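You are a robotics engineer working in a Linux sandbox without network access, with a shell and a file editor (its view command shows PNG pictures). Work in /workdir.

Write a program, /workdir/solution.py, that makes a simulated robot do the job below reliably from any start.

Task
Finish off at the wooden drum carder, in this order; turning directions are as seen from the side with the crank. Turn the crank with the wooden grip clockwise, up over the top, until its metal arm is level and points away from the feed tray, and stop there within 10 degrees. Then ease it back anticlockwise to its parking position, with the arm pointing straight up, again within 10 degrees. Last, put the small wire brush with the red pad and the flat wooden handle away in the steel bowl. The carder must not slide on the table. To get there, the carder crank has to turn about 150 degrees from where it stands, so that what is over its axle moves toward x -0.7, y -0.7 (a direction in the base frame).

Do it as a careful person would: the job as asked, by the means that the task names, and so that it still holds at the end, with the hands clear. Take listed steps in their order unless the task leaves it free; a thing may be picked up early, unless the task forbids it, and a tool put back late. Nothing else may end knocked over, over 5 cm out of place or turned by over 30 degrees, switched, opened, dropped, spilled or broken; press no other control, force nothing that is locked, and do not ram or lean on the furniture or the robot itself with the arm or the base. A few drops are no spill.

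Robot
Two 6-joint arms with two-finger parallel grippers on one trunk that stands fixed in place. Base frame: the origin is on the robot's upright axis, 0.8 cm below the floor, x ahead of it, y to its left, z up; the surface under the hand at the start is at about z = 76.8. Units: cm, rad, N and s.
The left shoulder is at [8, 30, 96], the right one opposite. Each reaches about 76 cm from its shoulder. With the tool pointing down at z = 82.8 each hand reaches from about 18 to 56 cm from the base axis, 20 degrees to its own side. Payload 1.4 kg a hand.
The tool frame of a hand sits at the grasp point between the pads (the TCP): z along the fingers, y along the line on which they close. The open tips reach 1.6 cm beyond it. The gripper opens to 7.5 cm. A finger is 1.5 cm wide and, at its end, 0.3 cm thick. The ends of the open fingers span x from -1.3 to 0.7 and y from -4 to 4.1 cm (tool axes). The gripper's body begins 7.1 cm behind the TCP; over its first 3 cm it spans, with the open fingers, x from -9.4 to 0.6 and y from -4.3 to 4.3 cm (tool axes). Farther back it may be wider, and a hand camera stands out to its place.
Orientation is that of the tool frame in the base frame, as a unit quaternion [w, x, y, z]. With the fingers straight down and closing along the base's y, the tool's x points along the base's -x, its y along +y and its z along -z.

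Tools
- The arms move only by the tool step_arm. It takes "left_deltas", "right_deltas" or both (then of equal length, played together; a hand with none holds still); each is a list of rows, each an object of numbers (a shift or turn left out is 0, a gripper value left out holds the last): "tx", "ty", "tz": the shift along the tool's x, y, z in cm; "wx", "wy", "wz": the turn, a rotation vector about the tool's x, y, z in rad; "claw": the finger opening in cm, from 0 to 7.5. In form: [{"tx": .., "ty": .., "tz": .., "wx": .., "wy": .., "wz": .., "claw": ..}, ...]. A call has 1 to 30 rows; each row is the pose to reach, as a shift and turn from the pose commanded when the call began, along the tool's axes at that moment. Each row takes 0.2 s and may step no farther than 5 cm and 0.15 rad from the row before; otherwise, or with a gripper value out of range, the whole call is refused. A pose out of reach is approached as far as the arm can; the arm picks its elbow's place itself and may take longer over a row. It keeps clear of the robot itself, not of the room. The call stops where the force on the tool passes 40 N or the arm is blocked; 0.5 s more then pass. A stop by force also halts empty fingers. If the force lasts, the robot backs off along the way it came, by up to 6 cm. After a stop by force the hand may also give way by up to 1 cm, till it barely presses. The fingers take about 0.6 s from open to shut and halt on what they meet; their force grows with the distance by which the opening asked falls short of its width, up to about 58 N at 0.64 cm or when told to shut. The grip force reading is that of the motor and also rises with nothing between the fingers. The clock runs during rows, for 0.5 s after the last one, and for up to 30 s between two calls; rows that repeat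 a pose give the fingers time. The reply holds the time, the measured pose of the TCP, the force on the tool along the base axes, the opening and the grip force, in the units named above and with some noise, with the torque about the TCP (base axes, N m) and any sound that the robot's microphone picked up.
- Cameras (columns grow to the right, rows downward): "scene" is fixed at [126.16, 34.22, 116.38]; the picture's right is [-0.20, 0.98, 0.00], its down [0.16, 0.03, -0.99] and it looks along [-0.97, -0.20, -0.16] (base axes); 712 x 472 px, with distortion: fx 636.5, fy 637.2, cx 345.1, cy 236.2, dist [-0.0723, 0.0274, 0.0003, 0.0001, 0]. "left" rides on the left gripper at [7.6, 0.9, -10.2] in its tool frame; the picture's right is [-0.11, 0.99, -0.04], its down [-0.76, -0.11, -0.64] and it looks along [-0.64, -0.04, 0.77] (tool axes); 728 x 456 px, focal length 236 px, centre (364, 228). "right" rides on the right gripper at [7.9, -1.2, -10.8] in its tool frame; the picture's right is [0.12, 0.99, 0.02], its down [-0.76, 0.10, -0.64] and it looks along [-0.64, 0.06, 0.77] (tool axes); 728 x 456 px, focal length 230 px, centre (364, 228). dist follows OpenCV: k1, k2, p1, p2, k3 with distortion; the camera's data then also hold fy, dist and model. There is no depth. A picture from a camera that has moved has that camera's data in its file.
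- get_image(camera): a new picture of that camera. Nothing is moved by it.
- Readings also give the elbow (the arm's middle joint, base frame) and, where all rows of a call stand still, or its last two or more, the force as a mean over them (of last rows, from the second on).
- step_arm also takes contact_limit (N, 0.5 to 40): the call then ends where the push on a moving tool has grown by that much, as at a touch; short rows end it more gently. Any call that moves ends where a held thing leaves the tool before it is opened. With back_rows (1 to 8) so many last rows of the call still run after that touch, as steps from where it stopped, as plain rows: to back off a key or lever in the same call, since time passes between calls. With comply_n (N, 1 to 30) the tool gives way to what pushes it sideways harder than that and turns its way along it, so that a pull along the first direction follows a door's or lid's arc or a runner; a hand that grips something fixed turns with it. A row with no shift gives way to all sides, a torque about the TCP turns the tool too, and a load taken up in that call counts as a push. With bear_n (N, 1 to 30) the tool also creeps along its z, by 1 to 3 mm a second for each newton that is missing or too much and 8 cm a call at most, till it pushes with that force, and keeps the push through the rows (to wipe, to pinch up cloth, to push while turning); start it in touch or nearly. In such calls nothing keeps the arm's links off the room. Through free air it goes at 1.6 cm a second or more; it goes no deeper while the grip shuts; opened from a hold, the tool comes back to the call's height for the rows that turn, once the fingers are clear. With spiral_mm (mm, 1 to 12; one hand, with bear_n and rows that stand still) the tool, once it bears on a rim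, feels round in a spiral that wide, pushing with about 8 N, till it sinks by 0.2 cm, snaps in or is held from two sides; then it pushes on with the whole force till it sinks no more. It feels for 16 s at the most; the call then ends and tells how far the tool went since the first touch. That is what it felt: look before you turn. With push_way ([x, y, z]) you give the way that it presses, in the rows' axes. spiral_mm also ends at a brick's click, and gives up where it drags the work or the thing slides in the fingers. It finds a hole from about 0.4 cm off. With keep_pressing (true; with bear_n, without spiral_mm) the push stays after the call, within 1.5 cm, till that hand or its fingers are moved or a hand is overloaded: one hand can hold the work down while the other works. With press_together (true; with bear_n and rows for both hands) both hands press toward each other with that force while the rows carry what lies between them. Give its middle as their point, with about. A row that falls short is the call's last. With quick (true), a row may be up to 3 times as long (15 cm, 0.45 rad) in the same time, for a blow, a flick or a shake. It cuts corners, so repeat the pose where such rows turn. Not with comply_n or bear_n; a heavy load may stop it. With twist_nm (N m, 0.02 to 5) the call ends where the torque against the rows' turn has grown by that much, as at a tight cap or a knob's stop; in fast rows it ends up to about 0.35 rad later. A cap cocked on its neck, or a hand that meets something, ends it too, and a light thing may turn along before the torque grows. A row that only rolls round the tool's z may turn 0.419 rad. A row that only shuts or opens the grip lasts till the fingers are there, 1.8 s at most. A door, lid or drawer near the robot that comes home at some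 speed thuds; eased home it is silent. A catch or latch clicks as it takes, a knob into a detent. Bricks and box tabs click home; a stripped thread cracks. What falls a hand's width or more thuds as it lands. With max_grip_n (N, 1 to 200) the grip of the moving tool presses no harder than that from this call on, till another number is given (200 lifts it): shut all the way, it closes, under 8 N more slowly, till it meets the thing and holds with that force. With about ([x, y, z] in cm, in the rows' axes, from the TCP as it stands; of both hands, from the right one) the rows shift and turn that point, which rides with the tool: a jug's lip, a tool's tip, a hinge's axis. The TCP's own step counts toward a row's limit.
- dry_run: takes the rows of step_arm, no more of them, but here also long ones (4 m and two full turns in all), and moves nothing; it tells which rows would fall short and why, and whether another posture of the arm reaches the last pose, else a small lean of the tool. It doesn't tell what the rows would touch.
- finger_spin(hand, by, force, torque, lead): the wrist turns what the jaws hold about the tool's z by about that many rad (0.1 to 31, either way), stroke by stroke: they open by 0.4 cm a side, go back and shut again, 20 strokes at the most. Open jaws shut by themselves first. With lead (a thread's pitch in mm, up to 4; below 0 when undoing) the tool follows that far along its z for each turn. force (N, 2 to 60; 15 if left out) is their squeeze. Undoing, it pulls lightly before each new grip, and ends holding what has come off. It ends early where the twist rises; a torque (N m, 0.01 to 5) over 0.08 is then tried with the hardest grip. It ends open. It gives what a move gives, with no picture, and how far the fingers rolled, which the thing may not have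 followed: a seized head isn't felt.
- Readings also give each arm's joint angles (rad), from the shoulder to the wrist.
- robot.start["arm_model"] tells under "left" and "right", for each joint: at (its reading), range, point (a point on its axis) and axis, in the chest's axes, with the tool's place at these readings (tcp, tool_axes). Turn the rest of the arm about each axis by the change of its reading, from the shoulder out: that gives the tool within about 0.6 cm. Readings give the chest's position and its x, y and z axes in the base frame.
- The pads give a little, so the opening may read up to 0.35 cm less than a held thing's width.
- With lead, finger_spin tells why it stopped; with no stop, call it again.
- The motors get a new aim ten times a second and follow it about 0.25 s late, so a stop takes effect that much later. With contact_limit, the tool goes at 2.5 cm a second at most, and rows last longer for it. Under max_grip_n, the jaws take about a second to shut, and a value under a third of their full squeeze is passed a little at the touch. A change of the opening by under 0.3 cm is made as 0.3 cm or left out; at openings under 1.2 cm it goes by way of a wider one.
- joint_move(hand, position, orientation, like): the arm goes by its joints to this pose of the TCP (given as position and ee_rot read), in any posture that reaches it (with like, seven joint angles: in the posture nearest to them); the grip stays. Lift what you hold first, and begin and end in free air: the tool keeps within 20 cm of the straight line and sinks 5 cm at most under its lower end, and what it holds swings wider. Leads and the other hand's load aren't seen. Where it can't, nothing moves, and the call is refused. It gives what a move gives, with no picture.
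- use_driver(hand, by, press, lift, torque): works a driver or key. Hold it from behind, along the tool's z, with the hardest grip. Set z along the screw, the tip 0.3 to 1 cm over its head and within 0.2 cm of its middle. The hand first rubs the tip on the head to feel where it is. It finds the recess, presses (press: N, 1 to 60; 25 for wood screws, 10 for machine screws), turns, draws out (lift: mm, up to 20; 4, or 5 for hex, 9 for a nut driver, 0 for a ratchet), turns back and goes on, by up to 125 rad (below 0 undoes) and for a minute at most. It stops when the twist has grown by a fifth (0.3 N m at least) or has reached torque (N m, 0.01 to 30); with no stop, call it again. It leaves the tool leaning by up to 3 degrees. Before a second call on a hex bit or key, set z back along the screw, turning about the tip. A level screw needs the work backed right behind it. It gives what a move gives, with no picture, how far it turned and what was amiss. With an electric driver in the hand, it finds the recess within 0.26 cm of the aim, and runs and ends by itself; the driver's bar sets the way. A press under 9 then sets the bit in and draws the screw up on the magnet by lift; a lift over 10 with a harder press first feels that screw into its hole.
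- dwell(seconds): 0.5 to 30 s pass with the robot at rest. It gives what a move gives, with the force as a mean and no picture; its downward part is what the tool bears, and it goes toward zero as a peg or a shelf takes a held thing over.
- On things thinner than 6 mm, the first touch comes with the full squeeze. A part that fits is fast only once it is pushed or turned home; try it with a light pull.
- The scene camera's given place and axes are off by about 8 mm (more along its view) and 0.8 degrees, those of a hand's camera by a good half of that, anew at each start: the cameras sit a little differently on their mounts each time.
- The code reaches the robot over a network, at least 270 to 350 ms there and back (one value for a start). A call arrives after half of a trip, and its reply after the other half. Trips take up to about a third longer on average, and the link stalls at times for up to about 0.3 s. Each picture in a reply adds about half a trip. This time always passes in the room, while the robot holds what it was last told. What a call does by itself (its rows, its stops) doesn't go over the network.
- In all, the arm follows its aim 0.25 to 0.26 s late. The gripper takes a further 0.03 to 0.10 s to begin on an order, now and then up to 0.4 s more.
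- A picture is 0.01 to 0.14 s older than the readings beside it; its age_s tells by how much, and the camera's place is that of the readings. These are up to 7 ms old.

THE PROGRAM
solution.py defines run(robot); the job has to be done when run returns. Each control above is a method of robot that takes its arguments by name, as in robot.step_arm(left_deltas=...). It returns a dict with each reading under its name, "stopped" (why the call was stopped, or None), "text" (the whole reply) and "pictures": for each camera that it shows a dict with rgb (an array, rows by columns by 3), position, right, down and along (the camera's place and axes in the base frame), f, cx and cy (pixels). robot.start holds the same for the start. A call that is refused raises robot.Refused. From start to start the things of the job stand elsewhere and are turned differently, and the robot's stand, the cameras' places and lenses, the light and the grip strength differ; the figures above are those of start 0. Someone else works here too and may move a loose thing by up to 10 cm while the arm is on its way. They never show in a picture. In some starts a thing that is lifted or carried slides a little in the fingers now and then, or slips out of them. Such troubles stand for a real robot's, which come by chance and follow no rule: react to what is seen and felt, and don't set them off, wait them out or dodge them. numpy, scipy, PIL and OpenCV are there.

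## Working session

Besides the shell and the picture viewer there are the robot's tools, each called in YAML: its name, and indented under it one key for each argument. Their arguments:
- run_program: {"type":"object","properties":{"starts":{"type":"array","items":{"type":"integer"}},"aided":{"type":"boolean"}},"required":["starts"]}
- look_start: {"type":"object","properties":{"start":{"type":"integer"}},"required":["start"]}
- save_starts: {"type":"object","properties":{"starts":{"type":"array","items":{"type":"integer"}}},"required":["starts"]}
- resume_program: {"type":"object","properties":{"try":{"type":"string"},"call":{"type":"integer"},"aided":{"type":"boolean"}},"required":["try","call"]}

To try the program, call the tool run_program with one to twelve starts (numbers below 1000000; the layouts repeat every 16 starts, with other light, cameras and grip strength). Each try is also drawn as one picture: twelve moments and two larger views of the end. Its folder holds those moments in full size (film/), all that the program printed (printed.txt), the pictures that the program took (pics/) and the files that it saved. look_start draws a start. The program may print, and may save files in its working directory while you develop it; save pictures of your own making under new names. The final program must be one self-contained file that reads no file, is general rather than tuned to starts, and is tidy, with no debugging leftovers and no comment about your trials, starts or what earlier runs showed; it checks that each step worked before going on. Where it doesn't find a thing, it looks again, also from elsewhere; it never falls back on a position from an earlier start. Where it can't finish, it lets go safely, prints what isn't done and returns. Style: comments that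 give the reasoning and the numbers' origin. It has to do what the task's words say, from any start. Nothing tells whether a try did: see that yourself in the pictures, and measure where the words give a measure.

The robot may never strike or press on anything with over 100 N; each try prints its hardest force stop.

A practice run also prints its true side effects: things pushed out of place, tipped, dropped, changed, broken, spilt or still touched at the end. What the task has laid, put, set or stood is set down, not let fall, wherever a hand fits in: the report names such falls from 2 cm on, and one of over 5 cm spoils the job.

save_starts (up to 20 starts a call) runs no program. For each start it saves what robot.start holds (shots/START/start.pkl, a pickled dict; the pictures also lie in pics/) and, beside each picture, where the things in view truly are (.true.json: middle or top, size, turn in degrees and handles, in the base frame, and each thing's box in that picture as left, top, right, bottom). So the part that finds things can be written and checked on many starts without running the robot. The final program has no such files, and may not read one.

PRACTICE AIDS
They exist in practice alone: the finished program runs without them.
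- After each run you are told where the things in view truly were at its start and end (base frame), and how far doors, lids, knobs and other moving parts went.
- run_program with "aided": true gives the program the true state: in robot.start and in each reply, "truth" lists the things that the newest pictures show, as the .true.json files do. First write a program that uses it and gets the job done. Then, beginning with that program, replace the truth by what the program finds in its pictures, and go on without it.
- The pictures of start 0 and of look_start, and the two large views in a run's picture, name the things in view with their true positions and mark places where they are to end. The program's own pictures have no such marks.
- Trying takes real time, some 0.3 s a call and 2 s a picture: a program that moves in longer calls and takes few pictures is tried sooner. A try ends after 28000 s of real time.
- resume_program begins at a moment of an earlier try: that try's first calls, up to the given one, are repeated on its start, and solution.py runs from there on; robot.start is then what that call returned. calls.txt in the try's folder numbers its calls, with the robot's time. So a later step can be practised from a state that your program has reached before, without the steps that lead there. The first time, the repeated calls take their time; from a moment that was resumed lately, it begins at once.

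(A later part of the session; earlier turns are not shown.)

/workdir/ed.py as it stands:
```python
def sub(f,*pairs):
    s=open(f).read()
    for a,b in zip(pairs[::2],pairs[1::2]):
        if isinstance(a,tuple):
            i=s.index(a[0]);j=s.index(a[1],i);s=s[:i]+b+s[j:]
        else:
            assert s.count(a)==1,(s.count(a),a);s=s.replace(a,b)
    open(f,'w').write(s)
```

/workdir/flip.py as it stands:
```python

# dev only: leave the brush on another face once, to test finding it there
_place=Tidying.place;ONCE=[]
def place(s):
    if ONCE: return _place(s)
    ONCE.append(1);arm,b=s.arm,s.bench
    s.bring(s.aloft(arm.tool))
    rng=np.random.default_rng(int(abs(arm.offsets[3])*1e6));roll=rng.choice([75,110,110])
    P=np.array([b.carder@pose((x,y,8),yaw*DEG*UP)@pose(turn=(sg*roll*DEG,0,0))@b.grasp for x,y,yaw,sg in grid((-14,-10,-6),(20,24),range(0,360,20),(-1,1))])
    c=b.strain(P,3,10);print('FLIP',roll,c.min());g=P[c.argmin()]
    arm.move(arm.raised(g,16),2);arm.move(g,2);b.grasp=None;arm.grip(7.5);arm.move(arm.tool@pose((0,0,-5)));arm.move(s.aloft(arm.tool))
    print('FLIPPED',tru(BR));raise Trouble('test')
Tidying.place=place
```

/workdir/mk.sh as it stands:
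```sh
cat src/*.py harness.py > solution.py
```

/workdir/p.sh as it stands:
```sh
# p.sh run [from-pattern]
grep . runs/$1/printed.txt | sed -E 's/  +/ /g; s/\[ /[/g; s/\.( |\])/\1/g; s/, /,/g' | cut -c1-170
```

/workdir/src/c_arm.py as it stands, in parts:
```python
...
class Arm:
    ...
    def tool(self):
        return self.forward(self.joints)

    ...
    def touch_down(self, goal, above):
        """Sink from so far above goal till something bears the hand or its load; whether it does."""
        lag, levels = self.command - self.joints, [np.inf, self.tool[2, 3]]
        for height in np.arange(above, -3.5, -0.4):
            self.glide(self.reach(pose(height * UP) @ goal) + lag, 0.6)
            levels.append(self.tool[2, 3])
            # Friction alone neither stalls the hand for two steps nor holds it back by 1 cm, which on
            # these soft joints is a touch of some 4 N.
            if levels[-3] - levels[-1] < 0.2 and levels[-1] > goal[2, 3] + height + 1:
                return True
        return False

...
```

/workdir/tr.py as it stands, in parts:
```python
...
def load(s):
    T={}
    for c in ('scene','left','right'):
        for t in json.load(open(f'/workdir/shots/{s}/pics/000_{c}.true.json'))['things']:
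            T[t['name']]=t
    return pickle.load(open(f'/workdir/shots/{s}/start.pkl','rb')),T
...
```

```bash
cd /workdir && python3 su.py 012 | cut -c1-260 | uniq | head -60; grep -h FLIP runs/012*/printed.txt
```

```text
012_start36 first_sight 89 | find_87 87 | see 88 83 81 77 77 69 79 | bowl search 75 77 71 | brush search 89 89 82 | brush 84 83 72 80 86 74 | bowl 74 33 41 77
   crank .47/.22(-.9) .59/.21(-.7) .57/.26(-.7) .56/.30(+.2) .56/.30(+.3) .60/.20(+.0) .60/.21(+.3) piv -1 0 -1 -0 1 -1 -1 0 2 2 2 touch T0.75 T1.7 T0.74 T1.24  [ 0. 0.41 -0.03 -3.01 2.68 -0.37]
      Backing off: the left hand does not reach [ 37. -13. 100.].
      c96 MOVED brush [38.3, -3.5, 78.9] [38.3, -3.4, 78.1]
012_start41 first_sight 88 | find_88 85 | see 85 83 73 75 74 72 77 | bowl search 78 80 78 | brush search 88 81 87 | brush 86 75 74 84 82 66 | bowl 76 39 59 79
   crank .51/.23(-.4) .61/.22(-.2) .61/.31(-1.9) .62/.28(+.5) .62/.28(+.7) .64/.23(+.1) .64/.23(-.3) piv 0 -0 6 5 3 3 3 2 touch T-0.78 T-0.19 T0.12  [ 0. 0. -0.09 -1.47 0.09 -1.33]
      c93 MOVED brush [38.1, -7.8, 84.4] [41.4, -11.8, 78.0]
      Backing off: test.
      c148 MOVED brush [53.7, 12.6, 84.8] [53.6, 12.0, 84.4]
012_start43 first_sight 88 | find_89 88 | see 87 83 78 74 77 73 78 | bowl search 79 89 89 84 | brush search 88 88 89 77 | brush 83 87 76 83 83 77 81 78 72 | bowl 83 55 61 63
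   crank .50/.25(-.4) .61/.22(+.0) .61/.31(-.9) .57/.28(-.4) .57/.29(-.1) .60/.23(-.1) .61/.22(-.2) piv -0 -1 -0 -1 -1 -1 -0 -1 0 1 2 2 touch T0.6 T1.07 T0.64 T0.64 T1.46  [-0. 0.05 -0.37 -2.95 0.32 -2.07]
      Backing off: the left hand does not reach [40. -0. 99.].
      c118 MOVED brush [40.1, 8.6, 76.6] [40.7, 8.1, 76.6]
      c121 STOPPED stopped in row 12 (left hand): the held thing left the tool;  TRUE [43.6, 14.7, 76.6] -80.0 0
      c144 MOVED brush [43.6, 14.7, 76.6] [44.2, 14.7, 76.6]
      c169 MOVED brush [55.8, 32.0, 83.2] [55.2, 32.5, 83.0]
012_start56 first_sight 89 | find_89 81 | see 79 75 63 65 64 59 67 | bowl search 79 80 80 | brush search 85 87 89 | brush 82 81 67 81 79 52 | bowl 81 36 80 77
   crank .54/.25(+.3) .64/.21(-2.0) .60/.23(-.9) .59/.25(+.3) .60/.25(+.2) .57/.30(+.2) .65/.30(-.1) piv 5 5 4 5 4 3 3 1 1 -0 -0 touch T0.97 T1.62 T1.02 T1.09  [-0. 0.73 0.47 0.14 -0.29 0.54]
      Backing off: the left hand does not reach [ 32. -24. 100.].
FLIP 110 inf
FLIP 75 0.0
FLIPPED TRUE [41.4, -11.8, 78.0] 47.0 0
FLIP 110 inf
FLIP 110 inf
```

```bash
cd /workdir && sed -i 's/pose((x,y,8)/pose((x,y,16)/; s/rng.choice(\[75,110,110\])/rng.choice([100,110])/; s/b.strain(P,3,10)/b.strain(P,3,8)/; s/arm.raised(g,16)/arm.raised(g,8)/' flip.py && cat src/*.py harness.py flip.py > solution.py
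```

```text
(no output)
```

run_program:
  starts: [33,35,38,42]
  aided: true

```text
start 33: the program ran to its end; ended at 298 s after 163 calls; force stops 0; side effects: none; picture: runs/013_start33/film.png
truly, at the start (base frame, cm): carder crank middle [57.6, -17.3, 91.0], turned to -100.0 degrees (shut 0.0, open 360.0); wire flick brush middle [34.2, -4.7, 77.5], turned -138.0 degrees; steel mixing bowl middle [52.2, 9.0, 80.9], turned -143.0 degrees; white packing brush middle [43.2, -42.9, 79.0], turned -43.0 degrees; carding drum middle [65.3, -29.3, 89.7], turned to -100.0 degrees (shut 0.0, open 360.0); doffer pin middle [33.0, -53.3, 77.1], turned -21.0 degrees; wooden crank grip middle [57.7, -9.6, 93.9], turned to -0.0 degrees (shut 0.0, open 360.0); idler pulley middle [67.3, -46.0, 89.7], turned to 95.9 degrees (shut 0.0, open 360.0); drum carder middle [76.3, -20.8, 88.0], turned -139.0 degrees; small carding roller middle [79.6, -22.2, 90.7], turned to 26.8 degrees (shut 0.0, open 360.0)
truly, at the end (base frame, cm): carder crank middle [55.9, -18.8, 92.3], turned to -38.9 degrees (shut 0.0, open 360.0); wire flick brush middle [48.7, 5.5, 83.0], turned 44.0 degrees; steel mixing bowl middle [52.3, 8.9, 80.9], turned -144.0 degrees; doffer pin middle [33.0, -53.3, 77.1], turned -21.0 degrees; white packing brush middle [43.3, -43.0, 79.0], turned -42.0 degrees; wooden crank grip middle [52.1, -14.6, 98.2], turned to -64.6 degrees (shut 0.0, open 360.0); flat screwdriver middle [6.1, -62.5, 77.6], turned -35.0 degrees; idler pulley middle [67.3, -46.0, 89.7], turned to 37.3 degrees (shut 0.0, open 360.0); carding drum middle [65.3, -29.3, 89.8], turned to -38.9 degrees (shut 0.0, open 360.0)
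truly, parts that move: carder crank turns from 0 (shut) to 360 (open) degrees: -100 at the start, -100.5 to 48.4 on the way, -38.9 at the end; carding drum turns from 0 (shut) to 360 (open) degrees: -100 at the start, -100.5 to 48.4 on the way, -38.9 at the end; wooden crank grip turns from 0 (shut) to 360 (open) degrees: -0 at the start, -150.4 to -0 on the way, -64.6 at the end; idler pulley turns from 0 (shut) to 360 (open) degrees: 95.9 at the start, -46.4 to 96.4 on the way, 37.3 at the end; small carding roller turns from 0 (shut) to 360 (open) degrees: 26.8 at the start, -13 to 27 on the way, 10.4 at the end

start 35: the program ran to its end; ended at 301 s after 153 calls; force stops 0; side effects: flick brush was dropped, not set down; wire flick brush was let fall 12 cm into its place; picture: runs/013_start35/film.png
truly, at the start (base frame, cm): carder crank middle [58.7, -11.9, 91.3], turned to -100.0 degrees (shut 0.0, open 360.0); wire flick brush middle [33.7, -2.2, 77.8], turned -122.0 degrees; steel mixing bowl middle [48.3, 14.3, 81.2], turned -145.0 degrees; white packing brush middle [46.9, -39.8, 79.2], turned -28.0 degrees; doffer pin middle [30.3, -48.7, 77.4], turned -2.0 degrees; carding drum middle [67.9, -22.7, 89.9], turned to -100.0 degrees (shut 0.0, open 360.0); wooden crank grip middle [57.7, -4.3, 94.2], turned to -0.0 degrees (shut 0.0, open 360.0); drum carder middle [77.7, -12.8, 88.2], turned -131.0 degrees; small carding roller middle [81.1, -13.7, 91.0], turned to 26.8 degrees (shut 0.0, open 360.0)
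truly, at the end (base frame, cm): carder crank middle [57.2, -13.6, 92.5], turned to -38.3 degrees (shut 0.0, open 360.0); wire flick brush middle [42.3, -29.6, 78.0], turned 97.0 degrees; steel mixing bowl middle [48.3, 14.3, 81.2], turned -145.0 degrees; doffer pin middle [30.3, -48.7, 77.4], turned -2.0 degrees; wooden crank grip middle [52.7, -10.1, 98.5], turned to -64.2 degrees (shut 0.0, open 360.0); flat screwdriver middle [19.7, -69.7, 78.0], turned -1.0 degrees; white packing brush middle [46.9, -39.8, 79.2], turned -28.0 degrees
truly, parts that move: carder crank turns from 0 (shut) to 360 (open) degrees: -100 at the start, -100.1 to 48.3 on the way, -38.3 at the end; carding drum turns from 0 (shut) to 360 (open) degrees: -100 at the start, -100.1 to 48.3 on the way, -38.3 at the end; wooden crank grip turns from 0 (shut) to 360 (open) degrees: -0 at the start, -149.5 to -0 on the way, -64.2 at the end; small carding roller turns from 0 (shut) to 360 (open) degrees: 26.8 at the start, -12.9 to 26.9 on the way, 10.3 at the end

start 38: the program ran to its end; ended at 256 s after 147 calls; force stops 0; side effects: none; picture: runs/013_start38/film.png
truly, at the start (base frame, cm): carder crank middle [62.9, -10.4, 90.6], turned to -100.0 degrees (shut 0.0, open 360.0); wire flick brush middle [39.7, 0.9, 77.1], turned -133.0 degrees; steel mixing bowl middle [56.3, 17.3, 80.5], turned -150.0 degrees; white packing brush middle [47.2, -37.9, 78.6], turned -85.0 degrees; doffer pin middle [28.3, -43.4, 76.6], turned -73.0 degrees; carding drum middle [70.6, -22.4, 89.3], turned to -100.0 degrees (shut 0.0, open 360.0); wooden crank grip middle [63.1, -2.8, 93.5], turned to -0.0 degrees (shut 0.0, open 360.0); flat screwdriver middle [11.7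, -52.7, 77.3], turned -38.0 degrees
truly, at the end (base frame, cm): carder crank middle [61.2, -11.9, 91.9], turned to -38.5 degrees (shut 0.0, open 360.0); wire flick brush middle [58.8, 21.4, 83.6], turned -120.0 degrees; steel mixing bowl middle [56.3, 17.3, 80.5], turned -150.0 degrees; doffer pin middle [28.3, -43.4, 76.6], turned -73.0 degrees; flat screwdriver middle [11.7, -52.7, 77.3], turned -38.0 degrees; white packing brush middle [47.2, -37.9, 78.6], turned -85.0 degrees; wooden crank grip middle [57.4, -7.7, 97.8], turned to -64.8 degrees (shut 0.0, open 360.0); kitchen scale tare button middle [28.6, -83.2, 77.7], slid to -0.0 (shut 0.0, open 0.2)
truly, parts that move: carder crank turns from 0 (shut) to 360 (open) degrees: -100 at the start, -100.2 to 49.4 on the way, -38.5 at the end; carding drum turns from 0 (shut) to 360 (open) degrees: -100 at the start, -100.2 to 49.4 on the way, -38.5 at the end; wooden crank grip turns from 0 (shut) to 360 (open) degrees: -0 at the start, -150.1 to -0 on the way, -64.8 at the end; small carding roller turns from 0 (shut) to 360 (open) degrees: 26.8 at the start, -13.2 to 26.9 on the way, 10.3 at the end; kitchen scale tare button slides from 0 (shut) to 2 (open) mm: -0 at the start, -0 to -0 on the way, -0 at the end

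start 42: the program ran to its end; ended at 271 s after 158 calls; force stops 0; side effects: none; picture: runs/013_start42/film.png
truly, at the start (base frame, cm): carder crank middle [60.7, -13.1, 90.6], turned to -100.0 degrees (shut 0.0, open 360.0); wire flick brush middle [35.8, -4.8, 77.2], turned -128.0 degrees; steel mixing bowl middle [51.2, 11.8, 80.5], turned -148.0 degrees; white packing brush middle [50.9, -42.4, 78.6], turned -19.0 degrees; doffer pin middle [41.1, -57.4, 76.8], turned -1.0 degrees; carding drum middle [70.1, -23.8, 89.3], turned to -100.0 degrees (shut 0.0, open 360.0); wooden crank grip middle [59.7, -5.5, 93.6], turned to -0.0 degrees (shut 0.0, open 360.0); drum carder middle [79.8, -13.8, 87.6], turned -130.0 degrees
truly, at the end (base frame, cm): carder crank middle [59.2, -14.9, 91.9], turned to -38.1 degrees (shut 0.0, open 360.0); wire flick brush middle [53.4, 16.0, 83.6], turned -119.0 degrees; steel mixing bowl middle [51.1, 11.8, 80.5], turned -149.0 degrees; doffer pin middle [41.1, -57.4, 76.8], turned -1.0 degrees; wooden crank grip middle [54.8, -11.3, 97.9], turned to -64.2 degrees (shut 0.0, open 360.0); flat screwdriver middle [16.8, -73.4, 77.3], turned -80.0 degrees; white packing brush middle [50.9, -42.4, 78.6], turned -19.0 degrees
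truly, parts that move: carder crank turns from 0 (shut) to 360 (open) degrees: -100 at the start, -100 to 49.2 on the way, -38.1 at the end; carding drum turns from 0 (shut) to 360 (open) degrees: -100 at the start, -100 to 49.2 on the way, -38.1 at the end; wooden crank grip turns from 0 (shut) to 360 (open) degrees: -0 at the start, -149.4 to -0 on the way, -64.2 at the end; small carding roller turns from 0 (shut) to 360 (open) degrees: 26.8 at the start, -13.2 to 26.8 on the way, 10.2 at the end
```

```bash
cd /workdir && python3 su.py 013 | cut -c1-260 | uniq | head -60; grep -h FLIP runs/013*/printed.txt
```

```text
013_start33 first_sight 88 | find_88 85 | see 84 81 70 71 72 68 75 | bowl search 80 79 85 84 | brush search 79 54 50 73 | brush 79 71 70 68 66 | back search 59 62 | back see_brush 82 79 84 82 82 80 | bowl 70 58 73 82
   crank .53/.25(+.1) .62/.24(-.1) .61/.30(+.1) .57/.28(+.3) .57/.29(+.5) .64/.22(+.0) .63/.21(-.1) piv -1 -1 167 144 121 129 125 122 touch T0.35 T3.1 T0.79 T0.87  [ 0. 0.15 -0.03 -3.48 2.11 -1.6 ]
      c67 MOVED brush [34.2, -4.7, 77.5] [34.1, 0.3, 77.5]
      c93 MOVED brush [34.0, -13.1, 90.6] [34.9, -24.8, 77.2]
      Backing off: test.
      Backing off: the fingers missed the brush's handle.
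013_start35 first_sight 88 | find_88 89 | see 89 87 82 78 78 79 86 | bowl search 75 44 78 78 77 81 81 80 82 77 78 74 | brush search 90 50 48 48 50 47 44 41 45 45 50 48 | brush 84 84 74 | back search 62 63 64 67 65 62 61 66 68 60 63
   crank .54/.31(+.3) .63/.24(-.1) .62/.32(+.0) .63/.34(+.2) .62/.33(-.1) .65/.25(+.0) .65/.24(-.4) piv 0 -0 touch T0.23  [-0. 0.19 -0.12 -2.09 0.17 1.71]
      c85 MOVED brush [33.8, -11.7, 92.0] [42.3, -29.6, 78.0]
      Backing off: test.
      Backing off: the hand has no room to take the brush and lay it in the bowl.
      Not done: putting the brush in the bowl (the hand has no room to take the brush and lay it in the bowl).
013_start38 first_sight 89 | find_87 89 | see 89 85 75 77 77 82 84 | bowl search 91 91 86 | brush search 88 85 77 | brush 83 83 68 82 80 60 | bowl 83 72 77 70
   crank .55/.29(+.2) .66/.29(+.0) .66/.36(-.8) .65/.33(+.3) .66/.33(+.1) .66/.26(-.2) .66/.24(+.0) piv -2 -1 -1 -1 -1 -1 -0 -0 -1 -2 -1 touch T0.77 T1.12 T0.79 T1.27  [-0. 0.22 0.13 0.89 1.27 1.31]
      Backing off: the left hand does not reach [37. -8. 99.].
      c143 MOVED brush [59.1, 20.9, 83.9] [58.8, 21.4, 83.6]
013_start42 first_sight 88 | find_86 86 | see 85 83 78 74 73 72 83 | bowl search 83 90 84 | brush search 89 89 83 | brush 84 80 71 83 82 72 | bowl 87 29 79 73
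   crank .55/.27(+.4) .61/.25(+.1) .64/.31(-1.4) .60/.33(+.5) .61/.32(+.5) .66/.24(-.1) .66/.26(-.3) piv 0 0 0 -0 -0 0 0 -0 -1 -1 -1 touch T0.32 T0.71 T0.33 T0.93  [-0. 0.21 0.17 1.54 0.53 0.79]
      Backing off: the left hand does not reach [ 33. -15. 99.].
      c154 MOVED brush [53.1, 15.5, 83.8] [53.4, 16.0, 83.6]
FLIP 100 inf
FLIPPED TRUE [34.9, -24.8, 77.2] 26.0 175
FLIP 100 inf
FLIPPED TRUE [42.3, -29.6, 78.0] 97.0 179
FLIP 110 inf
FLIP 110 inf
```

```bash
cd /workdir && sh p.sh 013_start33 | sed -n '/FLIPPED/,$p' | grep -v "bowl see_bowl" | cut -c1-150; sh p.sh 013_start35 | grep -E "back search" | head -6 | cut -c1-150
```

```text
FLIPPED TRUE [34.9,-24.8,77.2] 26.0 175
Backing off: test.
c97 #25 bowl search s26 q=0.75 vis=0.91 [54.6 9.7 79.9][-175 1 0] TRUE [52.2,9.0,80.9] -143.0 0
c97 #26 bowl search s26 q=0.79 vis=0.91 [55 9.3 79.6][173 2 -0] TRUE [52.2,9.0,80.9] -143.0 0
c97 #27 brush search s3 q=0.22 vis=1.00 [53.6 12.8 82.7][-17 31 3] TRUE [34.9,-24.8,77.2] 26.0 175
c97 #28 brush search s24 q=0.54 vis=0.99 [37.5 -24.3 77.2][-161 -0 0] TRUE [34.9,-24.8,77.2] 26.0 175
c97 #29 back search s3 q=0.36 vis=1.00 [53.6 12.9 82.7][-17 31 2] TRUE [34.9,-24.8,77.2] 26.0 175
c97 #30 back search s24 q=0.59 vis=0.86 [37.1 -23.6 78.5][25 -6 -1] TRUE [34.9,-24.8,77.2] 26.0 175
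c98 grip 5.5 -> 5.51 TRUE [34.9,-24.8,77.2] 26.0 175
c98 plan_picking [-2.8 0.7 1.6][-180 0 -156]
c100 #31 back see_brush s2 q=0.82 vis=0.66 [36.1 -25 78.5][26 -6 0] TRUE [34.9,-24.8,77.2] 26.0 175
c100 #32 back see_brush s12.5 q=0.82 vis=0.67 [36.1 -25 78.4][26 -6 0] TRUE [34.9,-24.8,77.2] 26.0 175
c102 #33 back see_brush s2 q=0.79 vis=0.73 [35.6 -24.8 78.6][27 -5 -0] TRUE [34.9,-24.8,77.2] 26.0 175
c102 #34 back see_brush s12.5 q=0.79 vis=0.73 [35.5 -24.8 78.6][27 -5 -0] TRUE [34.9,-24.8,77.2] 26.0 175
c109 touch_down True [0.17 -0.32 3.1 ] TRUE [34.9,-24.8,77.2] 26.0 175 TRUE [52.2,9.0,80.9] -143.0 0
c110 #35 back see_brush s2 q=0.84 vis=0.84 [36 -24.8 78.4][26 -5 -0] TRUE [34.9,-24.8,77.2] 26.0 175
c110 #36 back see_brush s12.5 q=0.84 vis=0.84 [36 -24.8 78.4][26 -5 -0] TRUE [34.9,-24.8,77.2] 26.0 175
c111 grip 3.3 -> 3.3 TRUE [34.9,-24.8,77.2] 26.0 175
c112 grip 0 -> 0.0 TRUE [34.9,-24.8,77.2] 26.0 175
Backing off: the fingers missed the brush's handle.
c113 grip 2.0 -> 2.0 TRUE [34.9,-24.8,77.2] 26.0 175
c115 grip 7.5 -> 7.49 TRUE [34.9,-24.8,77.2] 26.0 175
c117 #37 bowl search s26 q=0.72 vis=0.97 [54.5 9.8 79.8][-140 0 1] TRUE [52.2,9.0,80.9] -143.0 0
c117 #38 bowl search s26 q=0.85 vis=0.95 [54.6 9.8 79.8][-171 1 0] TRUE [52.2,9.0,80.9] -143.0 0
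c117 #39 brush search s3 q=0.19 vis=1.00 [53.2 13.5 82.9][-13 32 2] TRUE [34.9,-24.8,77.2] 26.0 175
c117 #40 brush search s24 q=0.50 vis=1.00 [37.5 -24.1 77.2][-161 -0 0] TRUE [34.9,-24.8,77.2] 26.0 175
c117 #41 back search s3 q=0.42 vis=1.00 [50.9 14 83.5][-14 41 -0] TRUE [34.9,-24.8,77.2] 26.0 175
c117 #42 back search s24 q=0.62 vis=0.99 [37 -23.4 78.5][28 -6 -1] TRUE [34.9,-24.8,77.2] 26.0 175
c118 grip 5.5 -> 5.51 TRUE [34.9,-24.8,77.2] 26.0 175
c118 plan_picking [-2.8 0.7 1.6][-180 0 -156]
c120 #43 back see_brush s2 q=0.82 vis=0.69 [36.3 -24.9 78.4][26 -6 0] TRUE [34.9,-24.8,77.2] 26.0 175
c120 #44 back see_brush s12.5 q=0.82 vis=0.69 [36.3 -24.9 78.4][26 -6 0] TRUE [34.9,-24.8,77.2] 26.0 175
c122 #45 back see_brush s2 q=0.80 vis=0.66 [35.7 -24.9 78.3][26 -6 -0] TRUE [34.9,-24.8,77.2] 26.0 175
c122 #46 back see_brush s12.5 q=0.82 vis=0.66 [35.7 -24.9 78.3][26 -6 -0] TRUE [34.9,-24.8,77.2] 26.0 175
c133 touch_down True [-0.08 -0.13 0.79] TRUE [34.9,-24.8,77.2] 26.0 175 TRUE [52.2,9.0,80.9] -143.0 0
c134 #47 back see_brush s2 q=0.78 vis=0.91 [35.9 -24.7 78.4][26 -5 -1] TRUE [34.9,-24.8,77.2] 26.0 175
c134 #48 back see_brush s12.5 q=0.80 vis=0.91 [35.9 -24.7 78.4][26 -5 -1] TRUE [34.9,-24.8,77.2] 26.0 175
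c135 grip 3.3 -> 3.3 TRUE [34.9,-24.8,77.2] 26.0 175
c136 grip 0 -> 2.65 TRUE [35.0,-24.7,77.2] 25.0 175
c137 bring PIV 167
c137 aim [-2.2 -3.8 6.6][60 30 10] grasp [-3.1 0.7 1.6][-180 0 -156]
c138 bring PIV 144
c141 bring PIV 121
c142 see_bowl there PIV 121
c142 aim [-3.1 -3.1 6.6][45 30 10] grasp [-3.1 0.7 1.6][-180 0 -156]
c143 bring PIV 129
c144 see_bowl there PIV 129
c145 bring PIV 125
c146 see_bowl there PIV 125
c147 bring PIV 122
c148 see_bowl there PIV 122
c158 touch_down True [-0.13 -0.16 0.87] TRUE [48.7,5.8,83.1] 44.0 148 TRUE [52.2,8.9,80.9] -143.0 1
c159 grip 4.63 -> 4.63 TRUE [48.7,5.5,83.0] 44.0 148
c161 grip 7.5 -> 7.49 TRUE [48.7,5.5,83.0] 44.0 148
c163 #57 bowl search s26 q=0.71 vis=1.00 [54.5 9.9 79.7][-85 -0 1] TRUE [52.3,8.9,80.9] -144.0 0
c163 #58 bowl search s26 q=0.84 vis=1.00 [54.5 9.9 79.8][63 -0 -1] TRUE [52.3,8.9,80.9] -144.0 0
c163 #59 brush search s3 q=0.73 vis=1.00 [51.2 7.4 83.6][44 32 -2] TRUE [48.7,5.5,83.0] 44.0 148
c163 #60 brush search s24 q=0.45 vis=1.00 [54.7 2.5 77.4][75 0 -1] TRUE [48.7,5.5,83.0] 44.0 148
Done: putting the brush in the bowl.
END [297.7,163] TRUE [48.7,5.5,83.0] 44.0 148 TRUE [52.3,8.9,80.9] -144.0 0
c89 #25 back search s3 q=0.32 vis=1.00 [47 11.7 82.9][-30 32 -3] TRUE [42.3,-29.6,78.0] 97.0 179
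c89 #26 back search s24 q=0.62 vis=0.55 [43.7 -28.1 78.9][99 -6 -0] TRUE [42.3,-29.6,78.0] 97.0 179
c95 #31 back search s3 q=0.29 vis=1.00 [53.4 9.9 83.7][176 35 0] TRUE [42.3,-29.6,78.0] 97.0 179
c95 #32 back search s24 q=0.63 vis=0.54 [43.8 -27.9 78.9][99 -6 0] TRUE [42.3,-29.6,78.0] 97.0 179
c101 #37 back search s3 q=0.42 vis=1.00 [47.3 11.9 82.8][-30 31 -4] TRUE [42.3,-29.6,78.0] 97.0 179
c101 #38 back search s24 q=0.64 vis=0.51 [43.8 -27.7 78.9][99 -6 0] TRUE [42.3,-29.6,78.0] 97.0 179
```

```bash
cd /workdir && cat > t16.py <<'E'
import pickle,numpy as np,glob,re,sys
for d in sorted(glob.glob('runs/0'+sys.argv[1]+'_*')):
    c=pickle.load(open(d+'/calls.pkl','rb'))
    for m in re.finditer(r'c(\d+) touch_down (\w+)',open(d+'/printed.txt').read()):
        i=int(m[1]);z=[];f=[]
        while c[i]['left_position'] and len(z)<13: z.append(c[i]['left_position'][2]);f.append(c[i]['left_ft_force'][2]);i-=1
        print(d[5:],' '.join(f'{100*x:.0f}' for x in -np.diff(z[::-1])),'F',f[0])
E
python3 t16.py '1[13]'
```

```text
011_start13 142 29 35 43 43 38 48 38 33 3 4 F 5.1
011_start13 27 18 45 39 31 15 16 23 21 9 9 F 6.9
011_start39 153 41 38 49 27 35 14 1 2 F 6.3
011_start39 42 7 53 29 49 13 15 7 F 3.4
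011_start46 110 47 35 46 39 38 34 47 40 2 5 F 5.9
011_start46 2 40 40 37 28 38 53 14 24 10 12 -0 F 4.5
011_start47 132 39 43 41 34 15 -0 1 F 6.1
011_start47 6 28 22 19 5 9 27 25 3 4 F 7.1
011_start50 135 39 42 41 42 34 22 -0 2 F 5.7
011_start50 14 37 40 53 7 33 8 10 F 4.8
011_start56 23 153 45 36 51 31 2 1 -0 F 5.2
011_start56 16 21 29 39 44 37 36 14 45 10 -1 F 2.9
013_start33 111 40 46 37 37 40 42 38 2 2 F 5.7
013_start33 11 -29 64 29 11 11 F 1.6
013_start33 69 119 40 29 15 38 51 37 2 -1 F 5.3
013_start33 19 35 39 49 26 44 23 5 6 F 3.1
013_start35 142 44 39 37 39 48 35 42 1 2 F 5.6
013_start38 60 112 48 31 40 39 45 15 2 3 F 6.4
013_start38 1768 -1 23 35 47 21 39 45 41 36 4 5 F 4.1
013_start38 149 44 32 57 39 35 14 3 2 F 5.0
013_start38 31 45 17 43 23 31 4 1 F 3.8
013_start42 138 46 40 49 26 48 39 10 3 2 F 5.7
013_start42 40 31 10 53 49 34 32 50 35 5 7 5 F 6.7
013_start42 34 134 39 33 30 45 39 41 21 -0 3 F 5.0
013_start42 11 42 32 32 48 38 12 7 2 F 3.2
```

```bash
cd /workdir && python3 - <<'E'
from ed import sub
sub('src/c_arm.py',
"[np.inf, self.tool[2, 3]]","[]",
("            # Friction alone neither stalls","                return True"),
'''            # Friction may stall the hand for a step or two. Three steps without headway are a push of
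            # some 6 N on these soft joints, which only a touch withstands.
            if len(levels) > 3 and levels[-4] - levels[-1] < 0.35:
''')
E
sh mk.sh
```

```text
(no output)
```

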